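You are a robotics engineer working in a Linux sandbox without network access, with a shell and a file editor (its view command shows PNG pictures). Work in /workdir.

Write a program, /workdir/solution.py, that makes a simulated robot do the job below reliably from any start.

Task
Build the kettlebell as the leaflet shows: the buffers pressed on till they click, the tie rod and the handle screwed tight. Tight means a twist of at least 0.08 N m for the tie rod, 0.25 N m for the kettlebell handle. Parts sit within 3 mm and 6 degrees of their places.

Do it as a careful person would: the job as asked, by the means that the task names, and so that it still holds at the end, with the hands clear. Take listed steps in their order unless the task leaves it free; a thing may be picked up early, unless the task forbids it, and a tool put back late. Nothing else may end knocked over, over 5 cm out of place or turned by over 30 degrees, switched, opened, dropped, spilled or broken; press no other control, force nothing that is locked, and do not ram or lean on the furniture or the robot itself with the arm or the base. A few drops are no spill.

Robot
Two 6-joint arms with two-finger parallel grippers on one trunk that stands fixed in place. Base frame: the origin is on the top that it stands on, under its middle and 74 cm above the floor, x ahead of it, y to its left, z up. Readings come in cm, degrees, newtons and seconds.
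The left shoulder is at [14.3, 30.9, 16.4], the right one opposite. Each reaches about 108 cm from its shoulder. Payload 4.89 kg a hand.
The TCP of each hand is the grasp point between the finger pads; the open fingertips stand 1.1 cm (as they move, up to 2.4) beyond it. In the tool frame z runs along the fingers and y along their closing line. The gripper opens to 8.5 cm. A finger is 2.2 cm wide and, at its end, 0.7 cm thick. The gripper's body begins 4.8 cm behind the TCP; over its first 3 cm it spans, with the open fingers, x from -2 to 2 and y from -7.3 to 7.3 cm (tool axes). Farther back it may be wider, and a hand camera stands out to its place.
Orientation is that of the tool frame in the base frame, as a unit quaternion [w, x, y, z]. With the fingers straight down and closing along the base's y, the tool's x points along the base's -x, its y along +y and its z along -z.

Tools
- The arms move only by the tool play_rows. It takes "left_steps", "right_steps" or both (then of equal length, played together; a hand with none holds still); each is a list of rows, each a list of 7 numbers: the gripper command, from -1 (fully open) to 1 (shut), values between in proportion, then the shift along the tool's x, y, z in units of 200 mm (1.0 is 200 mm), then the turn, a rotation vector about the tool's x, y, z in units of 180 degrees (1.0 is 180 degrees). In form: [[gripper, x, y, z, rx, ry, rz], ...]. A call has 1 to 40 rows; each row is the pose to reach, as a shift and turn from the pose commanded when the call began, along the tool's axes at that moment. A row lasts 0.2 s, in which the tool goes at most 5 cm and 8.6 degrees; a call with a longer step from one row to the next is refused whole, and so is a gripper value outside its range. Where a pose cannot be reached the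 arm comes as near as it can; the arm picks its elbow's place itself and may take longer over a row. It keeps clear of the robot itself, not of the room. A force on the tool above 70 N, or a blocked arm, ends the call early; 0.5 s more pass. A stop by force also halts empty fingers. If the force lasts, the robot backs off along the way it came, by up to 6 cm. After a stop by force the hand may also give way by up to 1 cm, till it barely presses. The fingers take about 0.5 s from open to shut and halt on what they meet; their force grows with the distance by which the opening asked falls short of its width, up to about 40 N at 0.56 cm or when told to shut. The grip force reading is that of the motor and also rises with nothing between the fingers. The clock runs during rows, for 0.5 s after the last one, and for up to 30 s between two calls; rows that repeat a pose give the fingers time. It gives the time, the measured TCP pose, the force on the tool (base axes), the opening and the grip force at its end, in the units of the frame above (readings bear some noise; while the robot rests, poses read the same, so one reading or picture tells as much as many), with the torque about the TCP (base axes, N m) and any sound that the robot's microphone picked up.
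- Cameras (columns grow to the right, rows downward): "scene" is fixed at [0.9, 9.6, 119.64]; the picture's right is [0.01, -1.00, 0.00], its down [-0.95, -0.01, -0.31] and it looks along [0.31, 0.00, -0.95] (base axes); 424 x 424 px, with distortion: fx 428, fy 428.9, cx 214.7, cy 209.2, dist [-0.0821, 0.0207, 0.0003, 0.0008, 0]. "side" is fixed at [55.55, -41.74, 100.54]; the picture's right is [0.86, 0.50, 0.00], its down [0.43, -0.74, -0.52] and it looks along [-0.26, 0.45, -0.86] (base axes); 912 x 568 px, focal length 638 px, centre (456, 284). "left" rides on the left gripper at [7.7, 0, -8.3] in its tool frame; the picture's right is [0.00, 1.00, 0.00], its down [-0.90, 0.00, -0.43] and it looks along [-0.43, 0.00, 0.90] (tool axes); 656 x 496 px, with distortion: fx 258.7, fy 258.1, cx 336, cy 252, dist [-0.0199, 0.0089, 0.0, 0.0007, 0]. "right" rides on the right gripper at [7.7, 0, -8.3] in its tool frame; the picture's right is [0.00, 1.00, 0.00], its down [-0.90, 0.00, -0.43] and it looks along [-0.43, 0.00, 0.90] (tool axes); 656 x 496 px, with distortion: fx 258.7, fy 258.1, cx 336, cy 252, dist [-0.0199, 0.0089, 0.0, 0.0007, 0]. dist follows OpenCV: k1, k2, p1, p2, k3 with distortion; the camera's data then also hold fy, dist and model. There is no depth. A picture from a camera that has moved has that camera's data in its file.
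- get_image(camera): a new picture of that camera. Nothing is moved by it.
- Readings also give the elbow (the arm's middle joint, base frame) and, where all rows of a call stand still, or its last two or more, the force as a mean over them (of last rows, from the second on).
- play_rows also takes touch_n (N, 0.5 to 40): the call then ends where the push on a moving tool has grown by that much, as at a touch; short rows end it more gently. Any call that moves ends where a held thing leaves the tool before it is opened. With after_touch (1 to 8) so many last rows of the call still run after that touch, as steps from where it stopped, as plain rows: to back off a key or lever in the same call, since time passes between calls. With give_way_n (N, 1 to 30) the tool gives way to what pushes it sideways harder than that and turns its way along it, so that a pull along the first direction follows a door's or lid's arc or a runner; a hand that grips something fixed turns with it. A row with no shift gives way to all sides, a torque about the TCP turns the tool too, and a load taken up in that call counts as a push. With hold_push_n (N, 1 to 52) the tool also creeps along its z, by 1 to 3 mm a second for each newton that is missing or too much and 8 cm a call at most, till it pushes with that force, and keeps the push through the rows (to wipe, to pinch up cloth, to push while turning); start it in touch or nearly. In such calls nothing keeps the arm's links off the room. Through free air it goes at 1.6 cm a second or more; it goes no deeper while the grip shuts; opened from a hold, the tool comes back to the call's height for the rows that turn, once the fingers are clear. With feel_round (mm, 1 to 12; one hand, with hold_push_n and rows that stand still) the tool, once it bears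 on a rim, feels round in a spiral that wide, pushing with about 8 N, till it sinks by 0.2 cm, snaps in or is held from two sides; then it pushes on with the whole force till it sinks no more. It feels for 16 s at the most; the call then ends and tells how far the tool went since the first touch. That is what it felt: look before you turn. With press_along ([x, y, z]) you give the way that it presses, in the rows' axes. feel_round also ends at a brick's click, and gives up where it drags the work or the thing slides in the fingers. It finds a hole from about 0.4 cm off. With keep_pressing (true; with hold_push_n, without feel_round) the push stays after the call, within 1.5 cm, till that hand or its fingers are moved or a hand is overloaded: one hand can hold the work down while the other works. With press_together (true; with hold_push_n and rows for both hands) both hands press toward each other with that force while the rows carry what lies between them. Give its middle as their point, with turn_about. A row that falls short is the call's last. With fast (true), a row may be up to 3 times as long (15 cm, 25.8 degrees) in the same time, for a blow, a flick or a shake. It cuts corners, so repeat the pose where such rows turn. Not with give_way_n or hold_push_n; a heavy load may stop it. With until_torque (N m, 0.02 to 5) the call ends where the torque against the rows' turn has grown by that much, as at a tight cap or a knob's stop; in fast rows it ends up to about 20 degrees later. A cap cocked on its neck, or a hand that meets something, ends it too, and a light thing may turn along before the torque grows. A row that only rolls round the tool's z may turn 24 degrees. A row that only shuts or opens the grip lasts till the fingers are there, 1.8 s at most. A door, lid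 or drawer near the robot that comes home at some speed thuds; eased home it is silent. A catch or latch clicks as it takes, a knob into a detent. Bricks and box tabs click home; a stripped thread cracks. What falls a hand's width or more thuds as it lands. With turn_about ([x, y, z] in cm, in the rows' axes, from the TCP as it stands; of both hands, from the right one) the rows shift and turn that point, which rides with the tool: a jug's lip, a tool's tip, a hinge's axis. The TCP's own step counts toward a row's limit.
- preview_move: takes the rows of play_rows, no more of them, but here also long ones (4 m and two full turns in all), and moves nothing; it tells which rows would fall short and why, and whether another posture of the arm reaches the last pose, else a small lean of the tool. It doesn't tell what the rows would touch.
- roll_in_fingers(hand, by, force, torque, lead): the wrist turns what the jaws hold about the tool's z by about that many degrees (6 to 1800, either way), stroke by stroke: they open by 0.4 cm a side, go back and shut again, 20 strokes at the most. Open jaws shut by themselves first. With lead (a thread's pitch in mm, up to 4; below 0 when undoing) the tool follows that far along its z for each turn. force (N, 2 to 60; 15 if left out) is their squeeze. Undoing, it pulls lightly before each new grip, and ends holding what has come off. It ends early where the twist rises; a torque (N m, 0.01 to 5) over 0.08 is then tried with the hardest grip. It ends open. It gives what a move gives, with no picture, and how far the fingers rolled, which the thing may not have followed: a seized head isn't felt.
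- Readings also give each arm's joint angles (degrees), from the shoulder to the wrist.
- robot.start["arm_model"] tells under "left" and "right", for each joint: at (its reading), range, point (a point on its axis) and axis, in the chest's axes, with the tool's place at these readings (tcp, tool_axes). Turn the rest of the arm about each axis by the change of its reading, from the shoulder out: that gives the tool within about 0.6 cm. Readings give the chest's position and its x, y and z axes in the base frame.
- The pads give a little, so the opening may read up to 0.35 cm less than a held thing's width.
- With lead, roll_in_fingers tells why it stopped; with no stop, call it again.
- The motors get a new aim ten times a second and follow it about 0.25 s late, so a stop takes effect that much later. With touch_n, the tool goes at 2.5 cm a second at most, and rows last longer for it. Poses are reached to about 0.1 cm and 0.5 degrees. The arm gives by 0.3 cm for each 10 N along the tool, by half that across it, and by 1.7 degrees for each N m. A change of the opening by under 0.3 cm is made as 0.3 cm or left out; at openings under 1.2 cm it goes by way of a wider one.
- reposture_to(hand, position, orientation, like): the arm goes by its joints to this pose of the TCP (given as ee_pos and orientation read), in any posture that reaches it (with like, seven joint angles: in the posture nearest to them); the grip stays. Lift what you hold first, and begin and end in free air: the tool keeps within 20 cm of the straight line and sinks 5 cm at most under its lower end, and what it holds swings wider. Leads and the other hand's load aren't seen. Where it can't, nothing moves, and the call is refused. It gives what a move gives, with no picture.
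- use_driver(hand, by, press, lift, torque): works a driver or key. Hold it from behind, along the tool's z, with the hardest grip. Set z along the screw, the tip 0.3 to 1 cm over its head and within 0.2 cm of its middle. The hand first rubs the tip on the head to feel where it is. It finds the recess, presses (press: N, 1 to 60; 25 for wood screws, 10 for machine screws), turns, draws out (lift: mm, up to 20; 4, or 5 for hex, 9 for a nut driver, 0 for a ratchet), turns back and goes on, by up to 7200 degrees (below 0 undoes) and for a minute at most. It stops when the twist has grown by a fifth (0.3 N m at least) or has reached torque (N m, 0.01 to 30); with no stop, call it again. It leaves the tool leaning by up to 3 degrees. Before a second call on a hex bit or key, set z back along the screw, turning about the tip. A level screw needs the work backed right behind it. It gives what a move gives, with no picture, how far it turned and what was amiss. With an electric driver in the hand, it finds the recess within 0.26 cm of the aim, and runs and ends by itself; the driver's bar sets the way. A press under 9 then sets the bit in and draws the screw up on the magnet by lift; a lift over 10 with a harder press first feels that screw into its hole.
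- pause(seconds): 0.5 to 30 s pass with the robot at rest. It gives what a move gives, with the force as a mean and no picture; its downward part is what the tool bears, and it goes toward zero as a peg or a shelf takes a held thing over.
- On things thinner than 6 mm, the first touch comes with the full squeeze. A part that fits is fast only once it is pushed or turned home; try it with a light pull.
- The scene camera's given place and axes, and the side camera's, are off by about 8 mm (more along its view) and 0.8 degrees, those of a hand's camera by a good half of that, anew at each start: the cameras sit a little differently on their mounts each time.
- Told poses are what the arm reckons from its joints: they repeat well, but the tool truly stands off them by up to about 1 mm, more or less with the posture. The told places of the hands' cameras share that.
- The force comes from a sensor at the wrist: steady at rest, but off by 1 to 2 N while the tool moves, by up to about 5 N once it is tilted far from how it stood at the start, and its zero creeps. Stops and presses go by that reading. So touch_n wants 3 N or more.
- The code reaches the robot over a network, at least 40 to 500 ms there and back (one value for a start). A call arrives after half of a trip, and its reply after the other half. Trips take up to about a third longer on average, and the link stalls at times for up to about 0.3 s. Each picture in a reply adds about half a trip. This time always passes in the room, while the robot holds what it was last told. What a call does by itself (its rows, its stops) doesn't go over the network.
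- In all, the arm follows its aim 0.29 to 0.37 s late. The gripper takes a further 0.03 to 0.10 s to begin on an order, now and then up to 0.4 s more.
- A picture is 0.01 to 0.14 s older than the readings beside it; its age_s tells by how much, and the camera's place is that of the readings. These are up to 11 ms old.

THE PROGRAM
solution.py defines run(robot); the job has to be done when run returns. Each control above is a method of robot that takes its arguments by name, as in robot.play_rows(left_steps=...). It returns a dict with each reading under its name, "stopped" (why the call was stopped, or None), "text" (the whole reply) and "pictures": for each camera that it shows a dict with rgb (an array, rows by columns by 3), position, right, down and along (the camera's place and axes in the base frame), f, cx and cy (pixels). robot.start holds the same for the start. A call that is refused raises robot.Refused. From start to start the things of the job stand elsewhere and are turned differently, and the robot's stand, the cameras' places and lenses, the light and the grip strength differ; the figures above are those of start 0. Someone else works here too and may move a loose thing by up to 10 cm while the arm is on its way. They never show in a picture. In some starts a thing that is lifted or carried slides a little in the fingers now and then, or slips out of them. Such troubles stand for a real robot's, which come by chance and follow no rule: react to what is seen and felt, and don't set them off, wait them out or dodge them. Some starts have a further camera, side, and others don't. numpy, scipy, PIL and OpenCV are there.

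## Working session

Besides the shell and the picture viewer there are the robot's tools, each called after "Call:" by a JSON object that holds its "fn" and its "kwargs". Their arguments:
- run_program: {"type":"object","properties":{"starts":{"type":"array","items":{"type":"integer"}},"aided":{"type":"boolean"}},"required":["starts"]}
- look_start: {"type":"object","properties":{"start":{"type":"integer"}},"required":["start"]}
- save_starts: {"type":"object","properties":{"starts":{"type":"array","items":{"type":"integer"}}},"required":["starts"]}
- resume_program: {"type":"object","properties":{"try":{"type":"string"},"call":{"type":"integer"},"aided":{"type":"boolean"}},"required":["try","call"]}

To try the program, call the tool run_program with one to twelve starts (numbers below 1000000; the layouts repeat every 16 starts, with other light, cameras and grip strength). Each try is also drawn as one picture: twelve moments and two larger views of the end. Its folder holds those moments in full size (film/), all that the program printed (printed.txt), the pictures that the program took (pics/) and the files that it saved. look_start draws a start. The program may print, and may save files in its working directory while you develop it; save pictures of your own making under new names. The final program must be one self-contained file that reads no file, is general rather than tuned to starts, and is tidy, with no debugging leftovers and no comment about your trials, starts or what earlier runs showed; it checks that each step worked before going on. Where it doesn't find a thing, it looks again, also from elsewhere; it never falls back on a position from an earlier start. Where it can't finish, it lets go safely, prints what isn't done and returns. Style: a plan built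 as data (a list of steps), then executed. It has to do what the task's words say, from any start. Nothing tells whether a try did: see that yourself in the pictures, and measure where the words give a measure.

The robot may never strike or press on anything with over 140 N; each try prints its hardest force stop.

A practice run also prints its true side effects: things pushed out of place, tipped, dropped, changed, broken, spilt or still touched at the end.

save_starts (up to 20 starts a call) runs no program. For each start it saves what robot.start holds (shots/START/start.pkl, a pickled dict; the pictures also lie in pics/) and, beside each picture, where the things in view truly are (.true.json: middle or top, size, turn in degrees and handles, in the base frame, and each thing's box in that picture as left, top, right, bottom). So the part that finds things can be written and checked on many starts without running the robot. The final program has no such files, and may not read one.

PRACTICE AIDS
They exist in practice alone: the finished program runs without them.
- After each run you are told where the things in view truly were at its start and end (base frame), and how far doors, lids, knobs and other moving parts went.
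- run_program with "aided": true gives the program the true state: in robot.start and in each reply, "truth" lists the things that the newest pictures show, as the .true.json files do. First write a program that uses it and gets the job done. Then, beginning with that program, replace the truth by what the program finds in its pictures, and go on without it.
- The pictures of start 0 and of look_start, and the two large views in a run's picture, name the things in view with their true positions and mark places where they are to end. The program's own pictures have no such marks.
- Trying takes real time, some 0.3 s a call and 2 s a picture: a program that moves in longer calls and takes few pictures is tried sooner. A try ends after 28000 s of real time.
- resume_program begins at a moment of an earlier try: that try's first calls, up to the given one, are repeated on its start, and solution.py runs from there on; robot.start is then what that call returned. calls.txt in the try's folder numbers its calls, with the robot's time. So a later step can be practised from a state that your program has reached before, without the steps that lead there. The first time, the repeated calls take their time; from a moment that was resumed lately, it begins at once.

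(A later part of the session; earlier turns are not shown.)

```bash
cd /workdir && sed -n 1,380p src/p4.py
```

```text
# ---------------------------------------------------------------- the job

@dataclass(frozen=True)
class Manner:
    """How a kind of part is handled; heights are those of the fingertips on the upright part."""
    count: int
    tip: float       # the height at which it is held
    width: float     # between the fingers
    play: float      # they open by this much more to take it,
    release: float   # and by this much more to leave it in the assembly
    seat: float      # the height of its foot in the assembly
    entry: float     # from this far over its seat on, it may touch
    hover: float     # it is held this far over its seat, and this far aside, to look at the seat
    aside: float
    across: tuple = ()   # the heights at which it is taken across when it lies
    ends: tuple = ()     # the heights of the two faces by which it can be taken when it lies


MANNERS = {
    SHELL: Manner(1, 8.7, 4.39, 2.0, 1.6, 5.9, 3.6, 13.8, 9),
    CARRIER: Manner(1, 3.3, 2.6, 2.4, 1.4, 2.4, 2.2, 9.0, 8),
    HANDLE: Manner(1, 8.2, 2.55, 2.2, 2.4, 15.75, 1.5, 4.0, 0, ends=(-0.05, 3.0)),
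    ROD: Manner(1, 11.0, 1.47, 2.5, 1.0, 2.1, 6.0, 11.0, 3, across=(10.5,)),
    BUFFER: Manner(6, 0.27, 2.3, 2.2, 1.1, 9.3, 0.7, 5.5, 0, across=(0.7,), ends=(0, 1.14)),
    WEIGHT: Manner(6, 5.4, 3.38, 2.2, 0.6, 2.4, 8.0, 10.6, 2, across=(4.8,), ends=(0, 7.42)),
}
TABLE = np.array([[-6, -60], [62, 68]])
CARRY_HEIGHT = 11.0
BLOCK = beads(((0, 0, 2), (0, 0, 3), 3.3))
PITCH, ROD_TWIST, HANDLE_TWIST = 0.15, 0.14, 0.42

SURVEY = {"right": ((36, -8, 0), (36, -38, 0), (28, -22, 90), (18, -14, 0), (15, -4, -90), (18, 16, 60),
                    (28, 22, 120)),
          "left": ((36, 40, 0), (34, 38, 70), (32, 24, -90), (22, -4, 20), (32, 32, 140))}
SECOND_LOOKS = ((34, -14), (16, 36), (42, 46), (14, -28), (10, 12), (44, -42), (44, 14))
GAUGING = ((120, 4, 21), (60, 6, 30), (0, 3, 21), (-60, 9, 24), (-100, 4, 21), (-30, -4, 28))


@dataclass(eq=False)
class Thing:
    """A part; its pose is in the frame of the robot, the tool that holds it or the base it is in."""
    kind: Kind
    pose: Pose

    @property
    def middle(self):
        return self.pose @ self.kind.middle

    @property
    def balls(self):
        return placed(self.kind.body, self.pose)


def placed(balls, pose):
    return np.c_[pose @ balls[:, :3], balls[:, 3]]


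def lowest_corner(R, width):
    """The height of the fingertips' lowest corner over the TCP."""
    return min((R @ [x, 0, fingertip(width)])[2] for x in (-1.1, 1.1))


def pinch(width, yaw, tilt=0):
    """A tool pose whose pads are on the z axis and reach down to the origin."""
    R = downward(0 * Z, yaw, tilt).R
    pad = R @ [-0.5 * np.clip(tilt / 30, -1, 1), 0, fingertip(width) - 0.7]
    return Pose((-pad[0], -pad[1], -lowest_corner(R, width)), R)


def top_grip(kind, yaw, tilt=0):
    """The tool's pose on an upright part, in the part's frame."""
    return pinch(MANNERS[kind].width, yaw, tilt).raised(MANNERS[kind].tip)


def by_ends(grip):
    return abs(grip.R[2, 1]) > 0.7


def jaw_width(kind, grip):
    return np.ptp(MANNERS[kind].ends) if by_ends(grip) else MANNERS[kind].width


def jaw_opening(kind, grip):
    return min(jaw_width(kind, grip) + MANNERS[kind].play, FULL_OPENING)


def grips_on(thing):
    """The tool's poses in a loose part's frame, each after its rank: the straighter, the lower."""
    manner, axis, tilts = MANNERS[thing.kind], thing.pose.R[:, 2], range(-45, 46, 15)
    if abs(axis[2]) > 0.7:
        footing = thing.pose.inverse() @ upright(thing.middle * [1, 1, 0])
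        return [(abs(tilt) if axis[2] > 0 else 180 - abs(tilt), footing @ top_grip(thing.kind, yaw, tilt))
                for yaw in range(0, 360, 15) for tilt in tilts]
    side = unit(np.cross(Z, axis))
    holds = [(z, manner.width, 0) for z in manner.across]
    holds += [(np.mean(manner.ends), np.ptp(manner.ends), 90)] if manner.ends else []
    grips = []
    for (z, width, yaw), half, tilt in itertools.product(holds, (0, 180), tilts):
        frame = Pose(thing.pose @ (z * Z), np.transpose([axis, side, np.cross(axis, side)]))
        grip = thing.pose.inverse() @ frame @ pinch(width, yaw + half, tilt).raised(-min(1.4, frame.p[2] - 0.3))
        grips.append((150 + abs(tilt) if yaw else round(180 - grip.lean), grip))
    return grips


def approach(pose, rise=CARRY_HEIGHT):
    """Tool poses on the way along its own axis, from this much higher to the pose."""
    way = unit(pose.R[:, 2] - Z * max(0, pose.R[2, 2] + 0.7) * 2)
    return [pose.shifted(share * way * rise / way[2]) for share in (1, 0.6, 0.3, 0)]


def gaze(point, yaw, tilt, roll, distance):
    """A tool pose from which the camera has a point in the clear part of its picture."""
    R = downward(point, yaw, tilt).R @ about(2, roll)
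    return Pose(point - R @ [7.7 - 0.14 * distance, 0, distance - 8.3], R)


class Job:
    def __init__(self, robot):
        self.robot, self.arms = robot, Arms(robot)
        self.mover = Mover(self.arms, self.obstacles)
        self.mounts, self.gauged = {}, set()
        self.base = self.block = None
        self.loose, self.held, self.built = [], {}, []

    # ------------------------------------------------------------ what is known

    def count(self, kind):
        return sum(part.kind is kind for part in self.built)

    def missing(self, kind):
        known = (*self.loose, *self.held.values(), *self.built)
        return MANNERS[kind].count - sum(thing.kind is kind for thing in known)

    def obstacles(self, ignore=()):
        groups = [thing.balls for thing in self.loose if thing not in ignore]
        if self.base and BASE not in ignore:
            groups += [placed(balls, self.base) for balls in (BASE.body, *(part.balls for part in self.built))]
        if self.block and ROD not in ignore:
            groups.append(placed(BLOCK, self.block))
        return np.vstack([NO_BALLS, *groups])

    def assembly(self):
        """The base with what has been built into it, as a kind of its own."""
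        if self.count(SHELL):
            lift = MANNERS[SHELL].seat * Z
            return replace(SHELL, core=SHELL.core + lift, outline=moved(SHELL.outline, lift))
        if not self.count(CARRIER):
            return BASE
        tops = [moved(top, seat + MANNERS[kind].seat * Z) for k, seat in enumerate(SEATS)
                for kind, top in [(BUFFER, BUFFER_TOP) if k < self.count(BUFFER) else
                                  (WEIGHT, WEIGHT_TOP) if k < self.count(WEIGHT) else (CARRIER, HOLE)]]
        return replace(BASE, rests=((Pose(), 360),), core=girdle(7.3, 6, 0, 8)[:, :3],
                       outline=joined(BOWL, moved(TUBE_TOP, MANNERS[CARRIER].seat * Z), *tops))

    def on_assembly(self, view):
        """A view without what the assembly's own weights, the held part and loose parts hide."""
        weights = [placed(part.balls[:-1], self.base) for part in self.built if part.kind is WEIGHT]
        load = placed(self.mover.load[view.hand], view.tools[view.hand])
        return view.behind(np.vstack([load, self.obstacles([BASE]), *weights]))

    def hold(self, hand, thing):
        self.held[hand], self.mover.load[hand] = thing, thing.balls

    def unhold(self, hand):
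        self.mover.load[hand] = NO_BALLS
        return self.held.pop(hand)

    def tool_for(self, hand, pose):
        """The tool's pose that gives the held part this pose."""
        return pose @ self.held[hand].pose.inverse()

    def height(self, hand, seat):
        """How far the held part stands over its seat."""
        return (self.arms.pose(hand) @ self.held[hand].pose).p[2] - seat.p[2]

    # ------------------------------------------------------------ looking

    def look(self, hand):
        arms, picture = self.arms, self.robot.get_image(camera=hand)["pictures"][hand]
        tools = {each: arms.pose(each) for each in HANDS}
        axes = Rotation.from_matrix(np.transpose([picture[axis] for axis in ("right", "down", "along")]))
        self.mounts.setdefault(hand, tools[hand].inverse() @ Pose(picture["position"], axes.as_matrix()))
        robot = [self.mover.balls(each, arms.joints(each), max(arms.opening(each), 0.1))[0] for each in HANDS]
        return View(picture, hand, tools, self.mounts).behind(np.vstack([MAST, *robot]))

    def looks(self, hand, poses):
        """Pictures from those of the poses that the hand can get to."""
        return [self.look(hand) for pose in poses if self.mover.enter([Way(hand, [pose], 0, None)])]

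    def looks_at(self, point, height=28):
        """Pictures of a place from up to three sides."""
        views = []
        for side in (-120, 0, 120):
            way = self.mover.enter(
                self.mover.way(hand, [downward((*(point[:2] + shift * heading(yaw)[:2]), height), yaw)],
                               cost=abs(shift) / 3)
                for hand in HANDS if hand not in self.held
                for yaw in range(side - 40, side + 41, 20) for shift in (2, -8, -16))
            if way:
                views.append(self.look(way.hand))
        return views

    def find_base(self, views, low=TABLE[0], high=TABLE[1]):
        kind = self.assembly()
        pose, sure = max(search(views, kind, *kind.rests[0], low, high, 3), key=lambda found: found[1],
                         default=(None, 0))
        if sure < 0.3:
            return False
        self.base = pose
        return True

    def gauge(self, hand):
        """Finds out how a camera truly sits, from pictures of the base."""
        side = 1 if hand == "right" else -1
        for _ in range(3):
            views = self.looks(hand, [downward(self.base.p + ahead * heading(side * yaw) + z * Z, side * yaw)
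                                      for yaw, ahead, z in GAUGING])
            if len(views) >= 4:
                mount, base, counts = calibrated(views, self.mounts[hand], BASE.outline, self.base)
                if np.all(counts[:, 1] > 0.65 * counts[:, 0]):
                    self.mounts[hand], self.base = mount, base
                    self.gauged.add(hand)
                    return
            self.find_base(self.looks_at(self.base.p, 36))
        raise Setback(f"the {hand} camera could not be gauged")

    def has_room(self, thing):
        """Whether a thing that was seen can truly be there."""
        cores = thing.balls * [1, 1, 1, 0]
        solids = np.vstack([self.obstacles([ROD] if thing.kind is ROD else []), *self.mover.fixed.values()])
        return (ball_gaps(cores[None], solids)[0] > 0 and self.mover.room.gaps(cores[None]).min() > 0
                and length((thing.middle - self.base.p)[:2]) > BASE.radius)

    def scan(self, views, low=TABLE[0], high=TABLE[1], rests=slice(None)):
        """Finds missing parts between two corners, in some or all of the ways they can rest."""
        for kind in filter(self.missing, MANNERS):
            clear = [view.behind(self.obstacles([ROD])) for view in views]
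            found = [each for rest in kind.rests[rests]
                     for each in search(clear, kind, *rest, low, high, 2 * self.missing(kind) + 3)]
            for pose, sure in sorted(found, key=lambda each: -each[1]):
                if self.missing(kind) and sure > 0.38 and self.has_room(Thing(kind, pose)):
                    self.loose.append(Thing(kind, right_way_round(clear, kind, pose)))
                    if kind is ROD and pose.lean < 10:
                        self.block = pose

    def survey(self):
        """Looks over the whole table, from more and more places while parts are missing."""
        views, self.loose, self.mover.floor = [], [], Mover.HIGH_FLOOR
        for hand in ("right", "left"):
            if hand not in self.held:
                self.arms.jaws(hand, FULL_OPENING)
                views += self.looks(hand, [downward((x, y, 36), yaw) for x, y, yaw in SURVEY[hand]])
            if hand not in self.gauged:
                if not self.base and not self.find_base(views):
                    raise Setback("the base was not seen")
                self.gauge(hand)
            corner = bench_corner(views)
            if corner is not None:
                self.mover.room = Room(corner, 0)
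        self.find_base(views, self.base.p[:2] - 13, self.base.p[:2] + 13)
        self.scan(views, rests=slice(1))
        self.scan(views, rests=slice(1, None))
        for point in map(np.array, SECOND_LOOKS):
            if any(map(self.missing, MANNERS)):
                self.scan(self.looks_at(point), point - 16, point + 16)
        self.mover.floor = CARRY_HEIGHT - 1

    def look_round(self, point):
        """Looks anew round a place where something is amiss, and then everywhere if need be."""
        low, high = point[:2] - 14, point[:2] + 14
        views = self.looks_at(point)
        if length((point - self.base.p)[:2]) < 10:
            self.find_base(views, low, high)
        self.loose = [thing for thing in self.loose if np.abs(thing.middle - point)[:2].max() > 13]
        self.scan(views, low, high)
        if any(map(self.missing, MANNERS)):
            self.survey()

    def refind(self, hand, thing):
        """Measures a loose part where it was last seen."""
        views = [self.look(hand).behind(self.obstacles([thing, ROD]))]
        turns = thing.kind is CARRIER or abs(thing.pose.R[2, 2]) < 0.7
        pose, sure = fit(views, thing.kind.outline, thing.pose, (0.3, 0.3, 0, 0, 0, 3 * turns))
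        if sure < 0.35:
            raise Setback(f"the {thing.kind.name} is not where it was", thing.middle)
        thing.pose = right_way_round(views, thing.kind, pose)
        if thing.pose is not pose:
            raise Setback(f"the {thing.kind.name} lies the other way round")

    def refind_base(self, view):
        turns = not self.count(SHELL)
        pose, sure = fit([view], self.assembly().outline, self.base, (0.3, 0.3, 0, 0, 0, 2 * turns))
        if sure < 0.35:
            raise Setback("the base is not where it was", self.base.p)
        self.base = pose

    def measure_grip(self, hand, views, offset=0 * Z):
        """Measures how a part sits in the fingers; it can slide between the pads and pivot there."""
        thing, pads = self.held[hand], Pose(1.5 * Z)

        def grip(x):
            return nudged(pads, x) @ pads.inverse() @ thing.pose

        def trace(view, x):
            return view.trace(thing.kind.outline, view.tools[hand].shifted(offset) @ grip(x))

        spin = 2 * (thing.kind in (CARRIER, HANDLE))
        near = adjust(views, trace, (0.15, 0.05, 0.15, 0.5, 1.5, spin), (4, 3, 2, 1.5))
        far = adjust(views, trace, (0.6, 0.05, 0.6, 0.5, 6, spin), (20, 14, 9, 6, 4, 3, 2, 1.5))
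        x, counts = far if support(far[1]) > support(near[1]) + 0.1 else near
        if support(counts) < 0.2:
            raise Setback(f"the {thing.kind.name} is not seen in the fingers")
        self.hold(hand, Thing(thing.kind, grip(x)))

    # ------------------------------------------------------------ taking and putting down

    def ways_to_take(self, things, ignore=()):
        """The ways to grip one of these parts, in groups from the straightest on."""
        grips = sorted(((rank, thing, grip) for thing in things for rank, grip in grips_on(thing)),
                       key=lambda each: each[0])
        for _, group in itertools.groupby(grips, key=lambda each: each[0]):
            yield [self.mover.way(hand, approach(thing.pose @ grip), jaw_opening(thing.kind, grip),
                                  [thing, *ignore], purpose=(thing, grip))
                   for _, thing, grip in group for hand in HANDS if hand not in self.held]

    def in_the_way(self, things):
        """The loose parts without which one of these could be taken."""
        for thing in things:
            others = [other for other in self.loose if other is not thing and other.kind is not ROD]
            for other in sorted(others, key=lambda other: ball_gaps(other.balls[None], thing.balls)[0])[:3]:
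                if any(map(any, self.ways_to_take([thing], [other]))):
                    yield other

    def pick(self, things):
        """Takes one of these parts; returns the hand, or None where none can be got at."""
        way = next(filter(None, map(self.mover.enter, self.ways_to_take(things))), None)
        if way is None:
            return None
        arms, hand, (thing, grip) = self.arms, way.hand, way.purpose
        arms.jaws(hand, jaw_opening(thing.kind, grip))
        self.refind(hand, thing)
        above, *_, at = approach(thing.pose @ grip)
        arms.move(hand, above)
        if arms.line(hand, at, step=2, touch_n=5):
            arms.line(hand, above)
            raise Setback(f"the fingers met something at the {thing.kind.name}", thing.middle)
        self.refind(hand, thing)
        arms.jaws(hand, 0)
        if abs(arms.opening(hand) - jaw_width(thing.kind, grip)) > 0.45:
            raise Setback(f"the fingers missed the {thing.kind.name}", thing.middle)
        pose, held_at = arms.pose(hand).inverse() @ thing.pose, grip.p * Z
        self.loose.remove(thing)
        self.hold(hand, Thing(thing.kind, pose.shifted((grip.inverse() @ held_at - pose @ held_at) * Y)))
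        arms.move(hand, above, step=2.5)
        return hand

    def free_spots(self, kind, near):
        """Places on the table with room for a part and the hand, nearest first."""
        spots = table_grid((20, -38), (43, 42), 3).reshape(-1, 3)
        room = ball_gaps(np.c_[spots + 3 * Z, np.full(len(spots), kind.radius)][:, None], self.obstacles())
        return spots[np.argsort(length((spots - near)[:, :2]) / 15 - room.clip(max=7))[:12:2]]

    def ways_to_put(self, hand, rest):
        """The ways to bring the held part to this rest on the table, or the tie rod into its block."""
        kind, grip = self.held[hand].kind, self.held[hand].pose.inverse()
        level = 0 if kind is HANDLE or by_ends(grip) else -bearing(grip.R[:, 1])
        to_block = kind is ROD and rest.lean < 10
        spots = [self.block.p] if to_block else self.free_spots(kind, self.arms.pose(hand).p)
        for spot, yaw, roll in itertools.product(spots, range(0, 360, 30), (0, 180)):
            part = upright(spot, yaw) @ Pose(-(rest @ kind.middle) * [1, 1, 0]) @ rest @ upright(0 * Z, level + roll)
            tool = part @ grip
            drop = max(0, 0.2 - tool.p[2] - lowest_corner(tool.R, self.arms.opening(hand)))
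            if drop < 0.8:
                tool = tool.raised(drop)
                yield self.mover.way(hand, [tool.raised(CARRY_HEIGHT), tool, *approach(tool)[::-1]],
                                     jaw_opening(kind, grip), [ROD] if to_block else [], purpose=part)

    def put_down(self, hand):
```

```bash
cd /workdir && sed -n 381,720p src/p4.py
```

```text
        """Sets the held part down, upright if that can be done."""
        arms, kind, grip = self.arms, self.held[hand].kind, self.held[hand].pose.inverse()
        way = next(filter(None, (self.mover.enter(self.ways_to_put(hand, rest)) for rest, _ in kind.rests)), None)
        if way is None:
            raise Setback(f"there is no place to put the {kind.name} down")
        tool = way.poses[1]
        arms.move(hand, tool.raised(6 if kind is ROD else 2), step=2.5)
        arms.line(hand, tool.raised(-0.15), step=0.3, touch_n=4, free=False)
        arms.jaws(hand, jaw_opening(kind, grip))
        self.unhold(hand)
        self.loose.append(Thing(kind, way.purpose))
        arms.move(hand, way.poses[-1], step=2.5)

    def fetch(self, kind):
        """Returns a hand that holds such a part. What has to be taken askew, or is in the way,
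        is first set down at a better place."""
        for _ in range(6):
            for hand, thing in list(self.held.items()):
                if thing.kind is kind and 180 - thing.pose.lean < {HANDLE: 180, ROD: 65}.get(kind, 8):
                    return hand
                self.put_down(hand)
            things = [thing for thing in self.loose if thing.kind is kind]
            if not things:
                raise Setback(f"no {kind.name} is in sight", self.base.p)
            if not (self.pick(things) or self.pick(list(self.in_the_way(things)))):
                raise Setback(f"the {kind.name} is out of reach", things[0].middle)
        raise Setback(f"the {kind.name} cannot be taken from above")

    # ------------------------------------------------------------ building in

    def bring(self, kind, foot, yaws, mark=None):
        """Fetches a part and holds it over its seat, with the fingers at one of these yaws on the
        base. A mark is the outline round the seat that the part has to meet. Returns hand and seat."""
        manner, hand = MANNERS[kind], self.fetch(kind)
        grip = self.held[hand].pose.inverse()
        spin = 0 if kind is CARRIER else bearing(grip.R[:, 1])

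        def way_in(yaw):
            tool = self.base @ upright(foot, yaw - spin) @ grip
            above = tool.raised(manner.hover)
            poses = [above.shifted(manner.aside * np.cross(tool.R[:, 1], Z)), above, tool]
            return self.mover.way(hand, poses, manner.width + manner.release, [BASE], purpose=yaw - spin)

        way = self.mover.enter(map(way_in, yaws))
        if way is None:
            raise Stuck(f"the seat of the {kind.name} is out of reach")
        view = self.look(hand)
        self.refind_base(self.on_assembly(view))
        base = self.base
        if mark:
            pose, sure = fit([self.on_assembly(view)], mark, base, (0.1, 0.1, 0, 0, 0, 0), (3, 2, 1.5))
            base = pose if sure > 0.3 and pose.gap(base)[0] < 0.3 else base
        self.measure_grip(hand, [view])
        seat = base @ upright(foot, way.purpose)
        self.arms.move(hand, self.tool_for(hand, seat.raised(manner.hover)))
        return hand, seat

    def feel_round(self, hand, force):
        down = (-Z @ self.arms.aim[hand].R).tolist()
        self.arms.play(hand, [self.arms.aim[hand]] * 2, hold_push_n=force, feel_round=4, press_along=down)

    def lower(self, hand, seat, force, tolerance):
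        """Lowers the held part till it rests on its seat, feeling round where it catches."""
        arms, kind = self.arms, self.held[hand].kind
        entry = seat.raised(MANNERS[kind].entry + 0.6)
        for _ in range(3):
            arms.move(hand, self.tool_for(hand, entry), step=2.5)
            self.measure_grip(hand, [self.look(hand)])
            arms.move(hand, self.tool_for(hand, entry))
            touched = arms.line(hand, self.tool_for(hand, seat.raised(-0.8)), step=0.4, touch_n=force, free=False)
            if touched and self.height(hand, seat) > tolerance:
                self.feel_round(hand, force + 4)
            if touched and abs(self.height(hand, seat)) <= tolerance:
                return
        raise Setback(f"the {kind.name} does not go into its seat")

    def let_go(self, hand, foot, yaw=0):
        """Leaves the held part in the assembly."""
        kind = self.held[hand].kind
        self.arms.jaws(hand, MANNERS[kind].width + MANNERS[kind].release)
        self.unhold(hand)
        self.built.append(Thing(kind, upright(foot, yaw)))

    def insert(self, kind, foot, yaws, force, tolerance, mark=None):
        hand, seat = self.bring(kind, foot, yaws, mark)
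        self.lower(hand, seat, force, tolerance)
        self.let_go(hand, foot)
        self.arms.move(hand, approach(self.arms.aim[hand], 7)[0], step=2.5)

    def insert_carrier(self):
        self.insert(CARRIER, MANNERS[CARRIER].seat * Z, range(0, 360, 60), 6, 0.35)

    def insert_weight(self, k):
        lift = MANNERS[WEIGHT].seat * Z
        holes = joined(*(moved(HOLE, seat) for seat in SEATS[k:]), TUBE_TOP)
        self.insert(WEIGHT, SEATS[k] + lift, (60 * k, 60 * k + 180), 6, 0.45, moved(holes, lift))

    def insert_rod(self):
        tube = moved(TUBE_TOP, MANNERS[CARRIER].seat * Z)
        self.insert(ROD, MANNERS[ROD].seat * Z, range(0, 360, 30), 5, 0.5, tube)

    def close_shell(self):
        self.insert(SHELL, MANNERS[SHELL].seat * Z, range(0, 360, 30), 10, 0.35)

    def press(self, hand):
        """Pushes down harder and harder, till a click; returns whether it came."""
        arms = self.arms
        start, resting = arms.aim[hand], arms.force(hand)[2]
        for depth in np.arange(0.7, 3.6, 0.3):
            arms.line(hand, start.raised(-depth), step=0.3, free=False)
            if arms.heard("snap", "click") or arms.force(hand)[2] - resting > 50:
                break
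        clicked = arms.heard("snap", "click")
        arms.line(hand, start, free=False)
        return clicked

    def press_buffer(self, k):
        arms, foot = self.arms, SEATS[k] + MANNERS[BUFFER].seat * Z
        pin = moved(WEIGHT_TOP, SEATS[k] + MANNERS[WEIGHT].seat * Z)
        hand, seat = self.bring(BUFFER, foot, (60 * k, 60 * k + 180), pin)
        self.lower(hand, seat, 4, 0.42)
        clicked = arms.heard("snap", "click") or self.press(hand)
        self.let_go(hand, foot)
        arms.rise(hand, 7)
        if not clicked:
            arms.jaws(hand, 0)
            top = downward(seat.p + (1.2 + fingertip(0)) * Z, arms.pose(hand).yaw - 180)
            arms.move(hand, top.raised(1.5))
            arms.line(hand, top.raised(-0.5), step=0.2, touch_n=4, free=False)
            clicked = self.press(hand)
            arms.rise(hand, 7)
        if not clicked:
            raise Stuck("a buffer did not click")

    def screw_rod(self):
        arms, manner, rod = self.arms, MANNERS[ROD], self.built[-1]
        opening = manner.width + manner.play
        way = self.mover.enter(
            self.mover.way(hand, [tool.raised(7), tool], opening, [BASE], cost=abs(joints[5] if joints is not None else 0) / 60)
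            for hand in HANDS for yaw in range(0, 360, 30)
            for tool in [self.base @ rod.pose @ top_grip(ROD, yaw)] for joints in [joints_for(hand, tool)])
        if way is None:
            raise Stuck("the tie rod is out of reach")
        hand = way.hand
        arms.jaws(hand, opening)
        arms.move(hand, way.poses[1], step=2, touch_n=5)
        for _ in range(6):
            arms.reading = self.robot.roll_in_fingers(hand=hand, by=1080, force=15, torque=ROD_TWIST, lead=10 * PITCH)
            arms.reset_aim(hand)
            if "rose to the torque" in arms.reading["text"]:
                break
        else:
            raise Stuck("the tie rod does not get tight")
        rod.pose = Pose(1.2 * Z)
        arms.jaws(hand, opening)
        arms.rise(hand, 7)

    def hand_over(self, giver):
        """Passes the handle, held by its boss, to the other hand, which takes its top bar."""
        arms, mover, taker = self.arms, self.mover, OTHER[giver]
        boss, opening = self.held[giver].pose.inverse(), 5.0
        facing = 180 if giver == "right" else 0

        def meeting(x, y, z, yaw, end):
            offer, bar = Pose((x, y, z), about(2, facing + yaw) @ about(0, 45)), top_grip(HANDLE, end)
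            giving, taking = (mover.way(hand, approach(offer @ grip, 7), opening)
                              for hand, grip in ((giver, boss), (taker, bar)))
            if not (giving and taking):
                return None
            balls = [mover.balls(way.hand, joints_for(way.hand, way.poses[-1]), opening) for way in (giving, taking)]
            if ball_gaps(balls[0], balls[1][0])[0] < 1:
                return None
            return mover.way(giver, [offer @ boss], cost=z / 10 - giving.merit - taking.merit,
                             purpose=(giving.poses[0], taking.poses[0], bar))

        way = mover.enter(itertools.starmap(meeting, itertools.product(
            (28, 38), range(-30, 31, 12), (14, 24), (-30, 0, 30), (0, 180))))
        if way is None:
            raise Stuck("the hands cannot meet")
        giver_back, taker_back, bar = way.purpose
        arms.jaws(taker, opening)
        mover.travel(taker, taker_back, past=True)
        self.measure_grip(giver, [self.look(giver), self.look(taker)])
        handle = arms.pose(giver) @ self.held[giver].pose
        arms.move(taker, approach(handle @ bar, 7)[0])
        arms.move(taker, handle @ bar, step=2, touch_n=5)
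        arms.jaws(taker, 0)
        if abs(arms.opening(taker) - MANNERS[HANDLE].width) > 0.45:
            raise Setback("the fingers missed the handle's bar")
        arms.jaws(giver, opening)
        self.unhold(giver)
        self.hold(taker, Thing(HANDLE, bar.inverse()))
        arms.move(giver, giver_back, step=2.5)
        return taker

    def watch(self, hand, point, facing):
        """Pictures of a point under the other hand, from both sides of a direction."""
        mover, views = self.mover, []
        for side in (-1, 1):
            ways = (mover.way(hand, [gaze(point, facing + side * swing, tilt, roll, 25)])
                    for swing in (25, 45) for tilt in (-50, -40) for roll in (0, 90, 180, 270))
            if mover.enter(ways, past=True):
                views.append(self.look(hand))
        if not views:
            raise Setback("the handle cannot be watched")
        return views

    def swing(self, hand, angle, step, **options):
        """Turns the tool about the tie rod, following the thread."""
        start = Pose(self.base.p).inverse() @ self.arms.aim[hand]
        angles = np.linspace(0, angle, math.ceil(abs(angle) / step) + 1)[1:]
        poses = [upright(self.base.p + PITCH * each / 360 * Z, each) @ start for each in angles]
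        return self.arms.play(hand, poses, free=False, **options)

    def begin_stroke(self, hand, grip, yaws, height):
        """Goes over the handle's seat, to a yaw from which half a turn is free; returns that seat."""
        def stroke(yaw):
            seat = upright(self.base.p + MANNERS[HANDLE].seat * Z, yaw)
            poses = [seat.raised(height), *(seat @ upright(0 * Z, -angle) for angle in (0, 90, 180))]
            return self.mover.way(hand, [pose @ grip for pose in poses], 5.0, [BASE], purpose=seat)

        way = self.mover.enter(map(stroke, yaws))
        if way is None:
            raise Stuck("the seat of the handle is out of reach")
        return way.purpose

    def start_handle(self):
        arms, manner = self.arms, MANNERS[HANDLE]
        hand = self.fetch(HANDLE)
        if self.held[hand].pose.lean < 150:
            hand = self.hand_over(hand)
        facing = bearing(self.base.p - SHOULDER * MIRROR[OTHER[hand]])
        yaws = facing + np.array([70, 90, 110, 250, 270, 290])
        yaw = self.begin_stroke(hand, self.held[hand].pose.inverse(), yaws, manner.hover).yaw
        self.refind_base(self.on_assembly(self.look(hand)))
        seat = upright(self.base.p + manner.seat * Z, yaw)
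        arms.move(hand, self.tool_for(hand, seat.raised(manner.hover)))
        views = self.watch(OTHER[hand], self.base.p + 21 * Z, facing)
        seen, _ = fit(views, self.assembly().outline, self.base, (0.2, 0.2, 0.1, 0, 0, 0))
        self.measure_grip(hand, views, seen.p - self.base.p)
        arms.move(hand, self.tool_for(hand, seat.raised(manner.entry + 0.5)))
        arms.line(hand, self.tool_for(hand, seat), step=0.25, touch_n=5, free=False)
        if self.height(hand, seat) > 0.95:
            self.feel_round(hand, 8)
        if self.height(hand, seat) > 0.95:
            arms.rise(hand, 3)
            raise Setback("the handle does not find the thread")
        self.swing(hand, -180, 6, hold_push_n=5)
        self.let_go(hand, manner.seat * Z, arms.pose(hand).yaw - self.base.yaw)
        arms.rise(hand, 7)

    def twist_handle(self, hand):
        """One stroke from above the handle; returns whether it has come tight."""
        arms, manner, handle = self.arms, MANNERS[HANDLE], self.built[-1]
        grip, yaw = top_grip(HANDLE, 0).raised(0.3), (self.base @ handle.pose).yaw
        seat = self.begin_stroke(hand, grip, (yaw, yaw + 180), 7)
        arms.move(hand, seat @ grip, step=2, touch_n=8)
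        resting = arms.torque(hand)[2]
        arms.jaws(hand, 0)
        if abs(arms.opening(hand) - manner.width) > 0.45:
            raise Setback("the fingers missed the handle's bar")
        if self.swing(hand, -180, 6, until_torque=0.25):
            for _ in range(12):
                if arms.torque(hand)[2] - resting > HANDLE_TWIST:
                    break
                self.swing(hand, -3, 1.5)
        tight = arms.torque(hand)[2] - resting > HANDLE_TWIST
        arms.jaws(hand, manner.width + manner.release)
        handle.pose = upright(handle.pose.p, arms.pose(hand).yaw - self.base.yaw)
        arms.rise(hand, 7)
        return tight

    def tighten_handle(self):
        hand = min(HANDS, key=lambda hand: length((self.arms.pose(hand).p - self.base.p)[:2]))
        if not any(self.twist_handle(hand) for _ in range(16)):
            raise Stuck("the handle does not get tight")

    # ------------------------------------------------------------ when things go wrong

    def recover(self, place):
        """Brings the hands back into the open and, if something is amiss at a place, looks there."""
        arms = self.arms
        for hand in HANDS:
            if hand in self.held and arms.opening(hand) < 0.8:
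                self.unhold(hand)
                place = arms.pose(hand).p
            if hand not in self.held and arms.grip[hand] == 1:
                arms.jaws(hand, min(arms.opening(hand) + 1.5, FULL_OPENING))
            if self.mover.slack(hand, arms.joints(hand))[0, -2:].min() < 0:
                arms.line(hand, approach(arms.aim[hand], 8)[0], step=2.5)
        for hand, thing in list(self.held.items()):
            if thing.kind not in (ROD, HANDLE):
                self.put_down(hand)
        if place is not None:
            self.look_round(place)

    def attempt(self, action, *arguments):
        setback = None
        for _ in range(6):
            try:
                if setback:
                    self.recover(setback.place)
                return action(self, *arguments)
            except Setback as caught:
                setback = caught
                print("Trying again:", caught)
        raise Stuck(str(setback))

    def withdraw(self):
        for hand in HANDS:
            if hand in self.held:
                self.put_down(hand)


PLAN = [
    ("find the parts", Job.survey),
    ("put the carrier into the base", Job.insert_carrier),
    *[(f"put weight {k + 1} into the carrier", Job.insert_weight, k) for k in range(6)],
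    *[(f"press buffer {k + 1} on its weight", Job.press_buffer, k) for k in range(6)],
    ("stand the tie rod in the carrier", Job.insert_rod),
    ("screw the tie rod tight", Job.screw_rod),
    ("put on the top shell", Job.close_shell),
    ("start the handle on the thread", Job.start_handle),
    ("screw the handle tight", Job.tighten_handle),
]


def run(robot):
    job = Job(robot)
    for done, (_, *step) in enumerate(PLAN):
        try:
            job.attempt(*step)
        except Stuck as reason:
            print(f"Stopped: {reason}. Not done: " + "; ".join(name for name, *_ in PLAN[done:]))
            break
    else:
        print("The kettlebell is built.")
    job.withdraw()
```

```bash
cd /workdir && cat dev/hook.py dev/fake.py dev/off.py dev/dig.py dev/t10.py dev/t12.py dev/ed.py dev/lay.py
```

```text
# ---- DEV HOOK
import pickle, traceback, time, os
np.set_printoptions(precision=2, suppress=True, linewidth=220)
_LOG = open("log.txt", "w", buffering=1)
_S = {"n": 0, "v": 0, "job": None, "depth": 0}
def _log(*a): print("  " * _S["depth"], *a, file=_LOG, sep="")
def _f(x):
    if isinstance(x, Pose): return f"<{x.p} yaw {x.yaw:.1f} lean {x.lean:.1f}>"
    if isinstance(x, Thing): return f"{x.kind.name}{_f(x.pose)}"
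    if isinstance(x, Kind): return x.name
    if isinstance(x, View): return x.name
    if isinstance(x, (list, tuple)): return "[" + ", ".join(map(_f, x[:6])) + "]"
    if isinstance(x, float): return f"{x:.2f}"
    if isinstance(x, Way): return f"way {x.hand} {_f(x.poses[0])} m{x.merit:.1f}"
    if callable(x): return "f"
    if isinstance(x, np.ndarray) and x.size > 14: return "arr"
    return str(x).replace("\n", "")
class _Robot:
    def __init__(s, r): s.r, s.start, s.Refused = r, r.start, r.Refused
    def __getattr__(s, name):
        def call(**k):
            _S["n"] += 1
            r = getattr(s.r, name)(**k)
            if name == "get_image":
                _S["pic"] = r["pictures"][k["camera"]]; _S["truth"] = r.get("truth"); return r
            if name == "preview_move":
                if "fall short" in r["text"]: _log(f"#{_S['n']} PREVIEW ", r["text"][:200])
                return r
            h = k.get("hand") or ("left" if "left_steps" in k else "right")
            w, *xyz = r[h + "_orientation"]; P = Pose(r[h + "_ee_pos"], Rotation.from_quat([*xyz, w]).as_matrix())
            o = {a: b for a, b in k.items() if not a.endswith(("_steps", "along"))}
            heard = [l for l in r["text"].splitlines() if l.startswith("heard")]
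            _log(f"#{_S['n']} t{r['t']:.0f} {h[0].upper()} {len(k.get(h + '_steps', []))}r {o or ''} {P.p} y{wrap(P.yaw - 180):.1f} l{180 - P.lean:.1f} w{r[h + '_width']} F{np.array(r[h + '_force']).round(1)} T{np.array(r[h + '_torque'])} {(r['stopped'] or '')[:70]} {heard or ''}")
            if name != "play_rows" or "feel_round" in k: _log("   TEXT ", " | ".join(l for l in r["text"].splitlines() if not l.startswith(("left_", "right_", "chest", "t:")))[:400])
            return r
        return call
def _wrap(owner, name, after=None):
    f = getattr(owner, name) if owner else globals()[name]
    def g(*a, **k):
        _log(f"> {name} " + " ".join(map(_f, a[1 if owner else 2:])))
        _S["depth"] += 1; t = time.process_time()
        try:
            r = f(*a, **k)
            extra = after(*a) if after else ""
            if r is not None or extra or time.process_time() - t > 3: _log(f"= {_f(r) if r is not None else ''} {extra} ({time.process_time() - t:.1f}s)")
            return r
        except Exception as e:
            _log(f"! {type(e).__name__} {e}"); raise
        finally: _S["depth"] -= 1
    if owner: setattr(owner, name, g)
    else: globals()[name] = g
_look = Job.look
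def _plain(job):
    P = lambda p: None if p is None else (p.p, p.R)
    return dict(base=P(job.base), block=P(job.block), room=(job.mover.room.corner, job.mover.room.doubt), floor=job.mover.floor,
                loose=[(t.kind.name, P(t.pose)) for t in job.loose], built=[(t.kind.name, P(t.pose)) for t in job.built],
                held={h: (t.kind.name, P(t.pose)) for h, t in job.held.items()}, mounts={h: P(m) for h, m in job.mounts.items()})
def _look2(self, hand):
    v = _look(self, hand); _S["v"] += 1; v.name = f"v{_S['v']}"
    _log(f"#{_S['n']} LOOK {v.name} {hand}")
    read = {k: x for k, x in self.arms.reading.items() if k != "pictures"}
    pickle.dump(dict(pic=_S["pic"], hand=hand, read=read, state=_plain(self), truth=_S["truth"], call=_S["n"]), open(v.name + ".pkl", "wb"))
    return v
Job.look = _look2
_adjust = adjust
def adjust(views, trace, spread, spans):
    x, c = _adjust(views, trace, spread, spans)
    if not _S.get("quiet"): _log(f"adjust x{x} sup {support(c):.2f} n{c.sum(0)}")
    return x, c
_search = search
def search(views, kind, *a, **k):
    _S["quiet"] = True; r = _search(views, kind, *a, **k); _S["quiet"] = False
    _log(f"search {kind.name} ", " ".join(f"{p.p[:2].round(1)}{s:.2f}" for p, s in r if s > 0.2)); return r
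for _n, _a in dict(survey=None, gauge=lambda j, *a: _f(j.base), scan=lambda j, *a: "missing " + _f([k for k in MANNERS if j.missing(k)]), look_round=None,
                   refind=lambda j, v, t, *a: _f(t), refind_base=lambda j, *a: _f(j.base), measure_grip=lambda j, h, *a: _f(j.held[h]),
                   pick=None, put_down=None, bring=None, lower=lambda j, h, s, *a: f"height {j.height(h, s):.2f}", let_go=None, press=None, hand_over=None,
                   watch=None, recover=None, withdraw=None, looks_at=None, **globals().get("_MORE", {})).items():
    if hasattr(Job, _n): _wrap(Job, _n, _a)
_travel = Mover.travel
def _travel2(self, hand, target, then=(), past=False):
    try: _travel(self, hand, target, then, past)
    except NoWay as e:
        _log(f"NoWay {hand} {_f(target)} {e}"); raise
Mover.travel = _travel2
_attempt = Job.attempt
def _attempt2(self, action, *a):
    _log(f"===== {action.__name__} {a} call {_S['n']}")
    pickle.dump((_plain(self), self.arms.grip), open(f"state{_S['n']}.pkl", "wb"))
    return _attempt(self, action, *a)
Job.attempt = _attempt2
_run = run
def run(robot):
    t = time.process_time()
    try: _run(_Robot(robot))
    except Exception:
        _log(traceback.format_exc()); print("CRASH", traceback.format_exc()[-700:])
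    print(f"calls {_S['n']} cpu {time.process_time() - t:.0f}")
"""Kinematic dry run of the whole plan on measured layouts, no vision."""
from t10 import *
class Fake:
    def __init__(s):
        s.P={'left':downward((39,40,35)),'right':downward((47,-20,32))};s.w={h:8.5 for h in HANDS};s.n=0;s.rows=0;s.start=s.read();s.job=None;s.want=2
    def read(s,stopped=None,text=''):
        r={'stopped':stopped,'text':text}
        for h,P in s.P.items():
            q=joints_for(h,P)
            if q is None:
                old=JOINT_RANGE.copy();JOINT_RANGE[:]=[[-170,-95,2,-66,5,-175],[170,112,164,273,170,175]];q=joints_for(h,P);JOINT_RANGE[:]=old
                assert q is not None,('unreachable',h,P.p,P.yaw,P.lean)
            r.update({h+'_ee_pos':P.p,h+'_orientation':np.roll(Rotation.from_matrix(P.R).as_quat(),1),h+'_joint angles':np.insert(q,2,0),h+'_width':s.w[h],h+'_force':[0,0,0],h+'_torque':[0,0,0]})
        return r
    def play_rows(s,**k):
        h='left' if 'left_steps' in k else 'right';rows=np.array(k[h+'_steps']);s.n+=1;s.rows+=len(rows);P=s.P[h];last=P
        assert len(rows)<=40
        for r in rows:
            Q=P@Pose(20*r[1:4],turn(180*r[4:]));d,a=last.gap(Q);assert d<5 and a<8.6,(d,a);last=Q;s.P[h]=Q;s.read()
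        if rows[0,0]<1: s.w[h]=(1-rows[0,0])/2*8.5
        elif h not in s.job.held: s.w[h]=s.want
        return s.read()
    def preview_move(s,**k): return {'text':''}
    def roll_in_fingers(s,**k): return s.read(text='rose to the torque')
class Dry(Job):
    def look(s,h): return None
    def refind(s,h,t):
        g=t.pose.inverse()@s.arms.pose(h);s.robot.want=jaw_width(t.kind,g)
    def on_assembly(s,v): pass
    def refind_base(s,v): pass
    def measure_grip(s,*a): s.robot.want=2.55
    def lower(s,h,seat,*a): s.arms.move(h,s.tool_for(h,seat))
    def press(s,h): return True
    def twist_handle(s,h): s.robot.want=2.55;Job.twist_handle(s,h);return True
    def look_round(s,p): s.looks_at(p)
    def put_down(s,h):
        t=s.held[h];Job.put_down(s,h);s.notes.append(f'relay {t.kind.name} {180-t.pose.lean:.0f}->lean{s.loose[-1].pose.lean:.0f}')
    def watch(s,*a):
        v=Job.watch(s,*a)
        if len(v)<2: s.notes.append('one watch')
        return v
import off
off.fit=lambda v,o,p,*a:(p,1)
def dry(s,change=None,steps=None):
    j=job_for(s);R=Fake();job=Dry(R);R.job=job;job.notes=[]
    job.base,job.block,job.loose,job.mover.room,job.mover.floor=j.base,j.block,j.loose,j.mover.room,10
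    fails=[0];tr=job.mover.travel
    def travel(*a,**k):
        try: tr(*a,**k)
        except NoWay: fails[0]+=1;raise
    job.mover.travel=travel
    if change: change(job)
    t=time.time();res='ok'
    for name,f,*a in steps or PLAN[1:]:
        try: getattr(job,f.__name__)(*a)
        except (Setback,Stuck,AssertionError) as e: res=f'FAIL {name}: {e!r} {getattr(e,"place","")}';break
    return job,f'{s} {res} calls {R.n} rows {R.rows} noway {fails[0]} {job.notes} {time.time()-t:.0f}s'
if __name__=='__main__':
    for s in map(int,sys.argv[1:] or range(16)): print(dry(s)[1],flush=True)
import sys,glob,pickle,time;sys.path.insert(0,'/workdir/dev')
exec(''.join(open(f'/workdir/src/{p}.py').read() for p in('p1','p2','p3','p4')))
from lay import things
from view import sheet
np.set_printoptions(precision=3,suppress=True,linewidth=200)
def rd_pose(r,h):
    w,*xyz=r[h+'_orientation'];return Pose(r[h+'_ee_pos'],Rotation.from_quat([*xyz,w]).as_matrix())
def cam_pose(p): return Pose(p['position'],Rotation.from_matrix(np.c_[p['right'],p['down'],p['along']]).as_matrix())
NOM=Pose((7.68,0,-8.31),turn([0,-25.49,0])@about(2,90))
def mkview(f,mounts,hand=None):
    d=pickle.load(open(f,'rb'));r=d['read'];h=hand or d['hand']
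    tools={k:rd_pose(r,k) for k in HANDS}
    scr=np.vstack([MAST]+[arm_balls(k,np.delete(r[k+'_joint angles'],2),np.vstack([PALM,finger_balls(r[k+'_width'])]))[0] for k in HANDS])
    v=View(d['pic'],h,tools,mounts).behind(scr);v.name=f.split('/')[-1][:-4];v.read=r;v.pic=d['pic'];return v
def survey(s):
    run=f'/workdir/runs/{"015" if s<8 else "016"}_start{s}';mounts={h:NOM for h in HANDS}
    return {v.name:v for v in (mkview(f,mounts) for f in sorted(glob.glob(run+'/[rl]*.pkl')))},mounts
def show(v,items,g=1.2,zoom=1,centre=None,half=100,mask=False):
    im=v.image
    if mask: im=im.copy();m=cv2.resize((v.depth<1e5).astype(np.uint8),None,fx=4,fy=4,interpolation=0)[:496,:656]>0;im[m,0]+=60
    o=np.zeros(2) if centre is None else v.project(v.camera.inverse()@np.array(centre,float))[0]-half
    size=(int(656*zoom),int(496*zoom)) if centre is None else (int(2*half*zoom),)*2
    im=cv2.warpAffine(im,np.array([[zoom,0,-o[0]*zoom],[0,zoom,-o[1]*zoom]],float),size,flags=cv2.INTER_CUBIC)
    im=(255*np.clip(im[:,:,::-1]/255*g,0,1)**0.7).astype(np.uint8).copy()
    for outline,pose in items:
        px,n,seen=v.trace(outline,pose);off,found=v.edges(px,n,1.5)
        for q,ok in zip((px[seen]-o)*zoom,(found&(abs(off)<.8))[seen]): cv2.circle(im,(int(round(q[0])),int(round(q[1]))),1 if zoom>1.5 else 0,(0,255,0) if ok else (0,0,255),-1)
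    cv2.putText(im,getattr(v,'name',''),(3,14),0,0.5,(0,255,255),1)
    return im
def cal(s):
    V,M=survey(s)
    for h,(p,R) in pickle.load(open('/workdir/dev/mounts.pkl','rb'))[s].items(): M[h]=Pose(p,R)
    return V,M
NAMES={'base':'kettlebell base','carrier':'weight carrier','weight':'steel weight','buffer':'rubber buffer','tie rod':'tie rod','shell':'top shell','handle':'handle'}
KINDS={k.name:k for k in MANNERS}
def job_at(run,n):
    """The job as it was when view n was taken, and the view."""
    run=glob.glob(f'/workdir/runs/{run}*')[0];d=pickle.load(open(f'{run}/v{n}.pkl','rb'));s=d['state']
    class R: start=d['read']
    job=Job(R);P=lambda p:p and Pose(*p)
    job.base,job.block=P(s['base']),P(s['block']);job.mover.room=Room(*s['room']);job.mover.floor=s['floor']
    job.loose=[Thing(KINDS[k],P(p)) for k,p in s['loose']];job.built=[Thing(KINDS[k],P(p)) for k,p in s['built']]
    for h,(k,p) in s['held'].items(): job.hold(h,Thing(KINDS[k],P(p)))
    job.mounts.update({h:P(m) for h,m in s['mounts'].items()})
    return job,mkview(f'{run}/v{n}.pkl',job.mounts)
import sys,re,glob
for run in sys.argv[1:]:
  for d in sorted(glob.glob(f'/workdir/runs/{run}*')):
    L=open(d+'/log.txt').read().split('\n');print('##',d.split('/')[-1]);step='';fn=[];hs=[];cl=[];kind=''
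    for i,l in enumerate(L):
        s=l.strip()
        if s.startswith('====='): step=' '.join(s.split()[1:-2]).replace(',)',')').replace(' ()','')
        m=re.match(r'=\s+height (\S+)',s)
        if m: hs.append(m[1])
        if 'snap' in s and s.startswith('#'):
            F=lambda x:re.search(r'F\[.*?(\S+)\s*\]',x)[1];cl.append(F(L[i-1]) if 'F[' in L[i-1] else '?')
        if s.startswith('#') and ('left the tool' in s or 'feel_round' in s or 'blocked' in s or '70 N' in s or ('heard' in s and 'snap' not in s)): print('  ',step,re.sub(r' F\[.*T\[.*?\]','',s)[:150].replace('stopped in ','').replace('the held thing left the tool; the comman','LEFT'))
        if s.startswith('TEXT') and 'roll' not in L[i-1] and 'lead' not in L[i-1]: print('      ',s[5:260])
        if s.startswith('!') and not L[i-1].strip().startswith('!') and 'left the tool' not in s: print('  ',step,s[:100],'| after',[re.match(r'#\d+',x.strip())[0] for x in L[:i] if x.strip().startswith('#')][-1])
        if s.startswith('> look_round') or s=='> survey' and step!='survey': print('     ',s[:60])
    print('   heights',' '.join(hs),'| before click',' '.join(cl),'| noway',sum('NoWay' in l for l in L),'| survey calls',next((l.split()[-1] for l in L if 'insert_carrier' in l),None))
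from off import *
class R: start={h+k:v for h in HANDS for k,v in {'_width':8.5,'_ee_pos':[30,0,30],'_orientation':[0,0,1,0],'_joint angles':[0,-15,0,95,80,90,0]}.items()}
def job_for(s,cache=True):
    job=Job(R);f=f'/workdir/dev/lay{s}.pkl'
    import os
    if not(cache and os.path.exists(f)):
        V,M=cal(s);S=[v for n,v in V.items() if n!='r2' and int(n[1:])<(8 if n[0]=='r' else 6)]
        job.find_base(S);job.mover.room=Room(bench_corner(S),0);job.scan(S)
        pickle.dump((job.base.__dict__,job.block.__dict__,job.mover.room.corner,[(t.kind.name,t.pose.__dict__) for t in job.loose]),open(f,'wb'))
    b,k,c,L=pickle.load(open(f,'rb'));K={k.name:k for k in MANNERS}
    job.base=Pose(**b);job.block=Pose(**k);job.mover.room=Room(c,0);job.loose=[Thing(K[n],Pose(**p)) for n,p in L];job.mover.floor=10
    return job
if __name__=='__main__':
  for s in map(int,sys.argv[1:] or range(16)):
    t=time.time();job=job_for(s);line=f'{s} miss {[k.name for k in MANNERS if job.missing(k)]} '
    T=things(s);line+=str([(t.kind.name,t.middle.round()) for t in job.loose if t.kind is not HANDLE and min(length(t.pose.p[:2]-u['centre'][:2]) for u in T if u['name']==NAMES[t.kind.name])>.5])
    for kind in [CARRIER]+[WEIGHT]*6+[BUFFER]*6+[ROD,SHELL,HANDLE]:
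        try: L=[t for t in job.loose if t.kind is kind];th,h,g=job.choose_grip(L) or job.choose_neighbour(L)
        except Setback as e: line+=f' !{kind.name}{e.place[:2].round()}';continue
        if th.kind is not kind: line+=' aside:'+th.kind.name;th=L[0]
        line+=f' {kind.name[0]}{h[0].upper()}'+(f'({180-g.lean:.0f} at {th.pose.p[:2].round()})' if g.lean<175 and kind is not HANDLE else '')+(f'{180-(th.pose@g).lean:.0f}' if kind is HANDLE else '')
        job.loose.remove(th);k=job.count(kind);job.built.append(Thing(kind,Pose((SEATS[k] if kind in(WEIGHT,BUFFER) else 0)+MANNERS[kind].seat*Z)))
    print(line,'%.0fs'%(time.time()-t),flush=True)
from t10 import *
def why(job,th,ign=()):
    out=[]
    for r,g in grips_on(th):
        for h in HANDS:
            P=approach(th.pose@g);Q=[joints_for(h,p) for p in P]
            if any(q is None for q in Q): continue
            S=job.mover.slack(h,np.array(Q),jaw_opening(th.kind,g),[th,*ign]);out.append((S.min(),r,h,Q[-1].round(),S.min(0).round(1),S.min(1).argmin(),round(P[-1].yaw-180)))
    for o in sorted(out,key=lambda o:-o[0])[:5]: print('  ',*o[1:])
if __name__=='__main__':
    job=job_for(14);h=[t for t in job.loose if t.kind is HANDLE][0];job.loose=[h];why(job,h)
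    job=job_for(2);b=min(job.loose,key=lambda t:length(t.middle-[31,-19,0]));job.loose=[t for t in job.loose if t.kind not in(WEIGHT,CARRIER,BUFFER)]+[b]
    print([(t.kind.name,t.middle.round(1)) for t in job.loose],job.base.p)
    job.built=[Thing(WEIGHT,Pose(s+2.4*Z)) for s in SEATS]
    why(job,b);why(job,b,[t for t in job.loose if t.kind is SHELL])
def edit(f,*pairs):
    f='/workdir/'+f;s=open(f).read()
    for a,b in pairs:
        assert a in s,a
        s=s.replace(a,b)
    open(f,'w').write(s)
def swap(f,a,b,new):
    f='/workdir/'+f;s=open(f).read();i=s.index(a);j=s.index(b,i);open(f,'w').write(s[:i]+new+s[j:])
import json,glob,pickle,numpy as np
def things(i):
    T=[]
    for f in sorted(glob.glob(f'/workdir/shots/{i}/pics/*.true.json')):
        for t in json.load(open(f))['things']:
            if not any(u['name']==t['name'] and u.get('centre')==t.get('centre') for u in T): T.append(t)
    return T
if __name__=='__main__':
  for i in range(16):
    s=pickle.load(open(f'shots/{i}/start.pkl','rb'))
    print('==',i,s['left_ee_pos'],s['left_orientation'],s['right_ee_pos'],s['right_orientation'],s['chest position'], s['arm_model']['left']['point'][0], s['arm_model']['right']['point'][0])
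    print('   cams',{c:(p['position'].tolist(),p['rgb'].shape,p['f']) for c,p in s['pictures'].items() if c in('scene','side')}, [ (p['rgb'].shape,p['f']) for c,p in s['pictures'].items() if c=='left'])
    T=things(i)
    for n in sorted(set(t['name'] for t in T)):
        L=[t for t in T if t['name']==n]
        print('  ',n,len(L),L[0]['size'],[(t['centre'][0],t['centre'][1])+((t['yaw'],t['tilt'],t['centre'][2]) if len(L)==1 else ()) for t in L], [k for k in L[0] if k not in('name','centre','size','yaw','tilt','foot_top_z','box')] or '')
```

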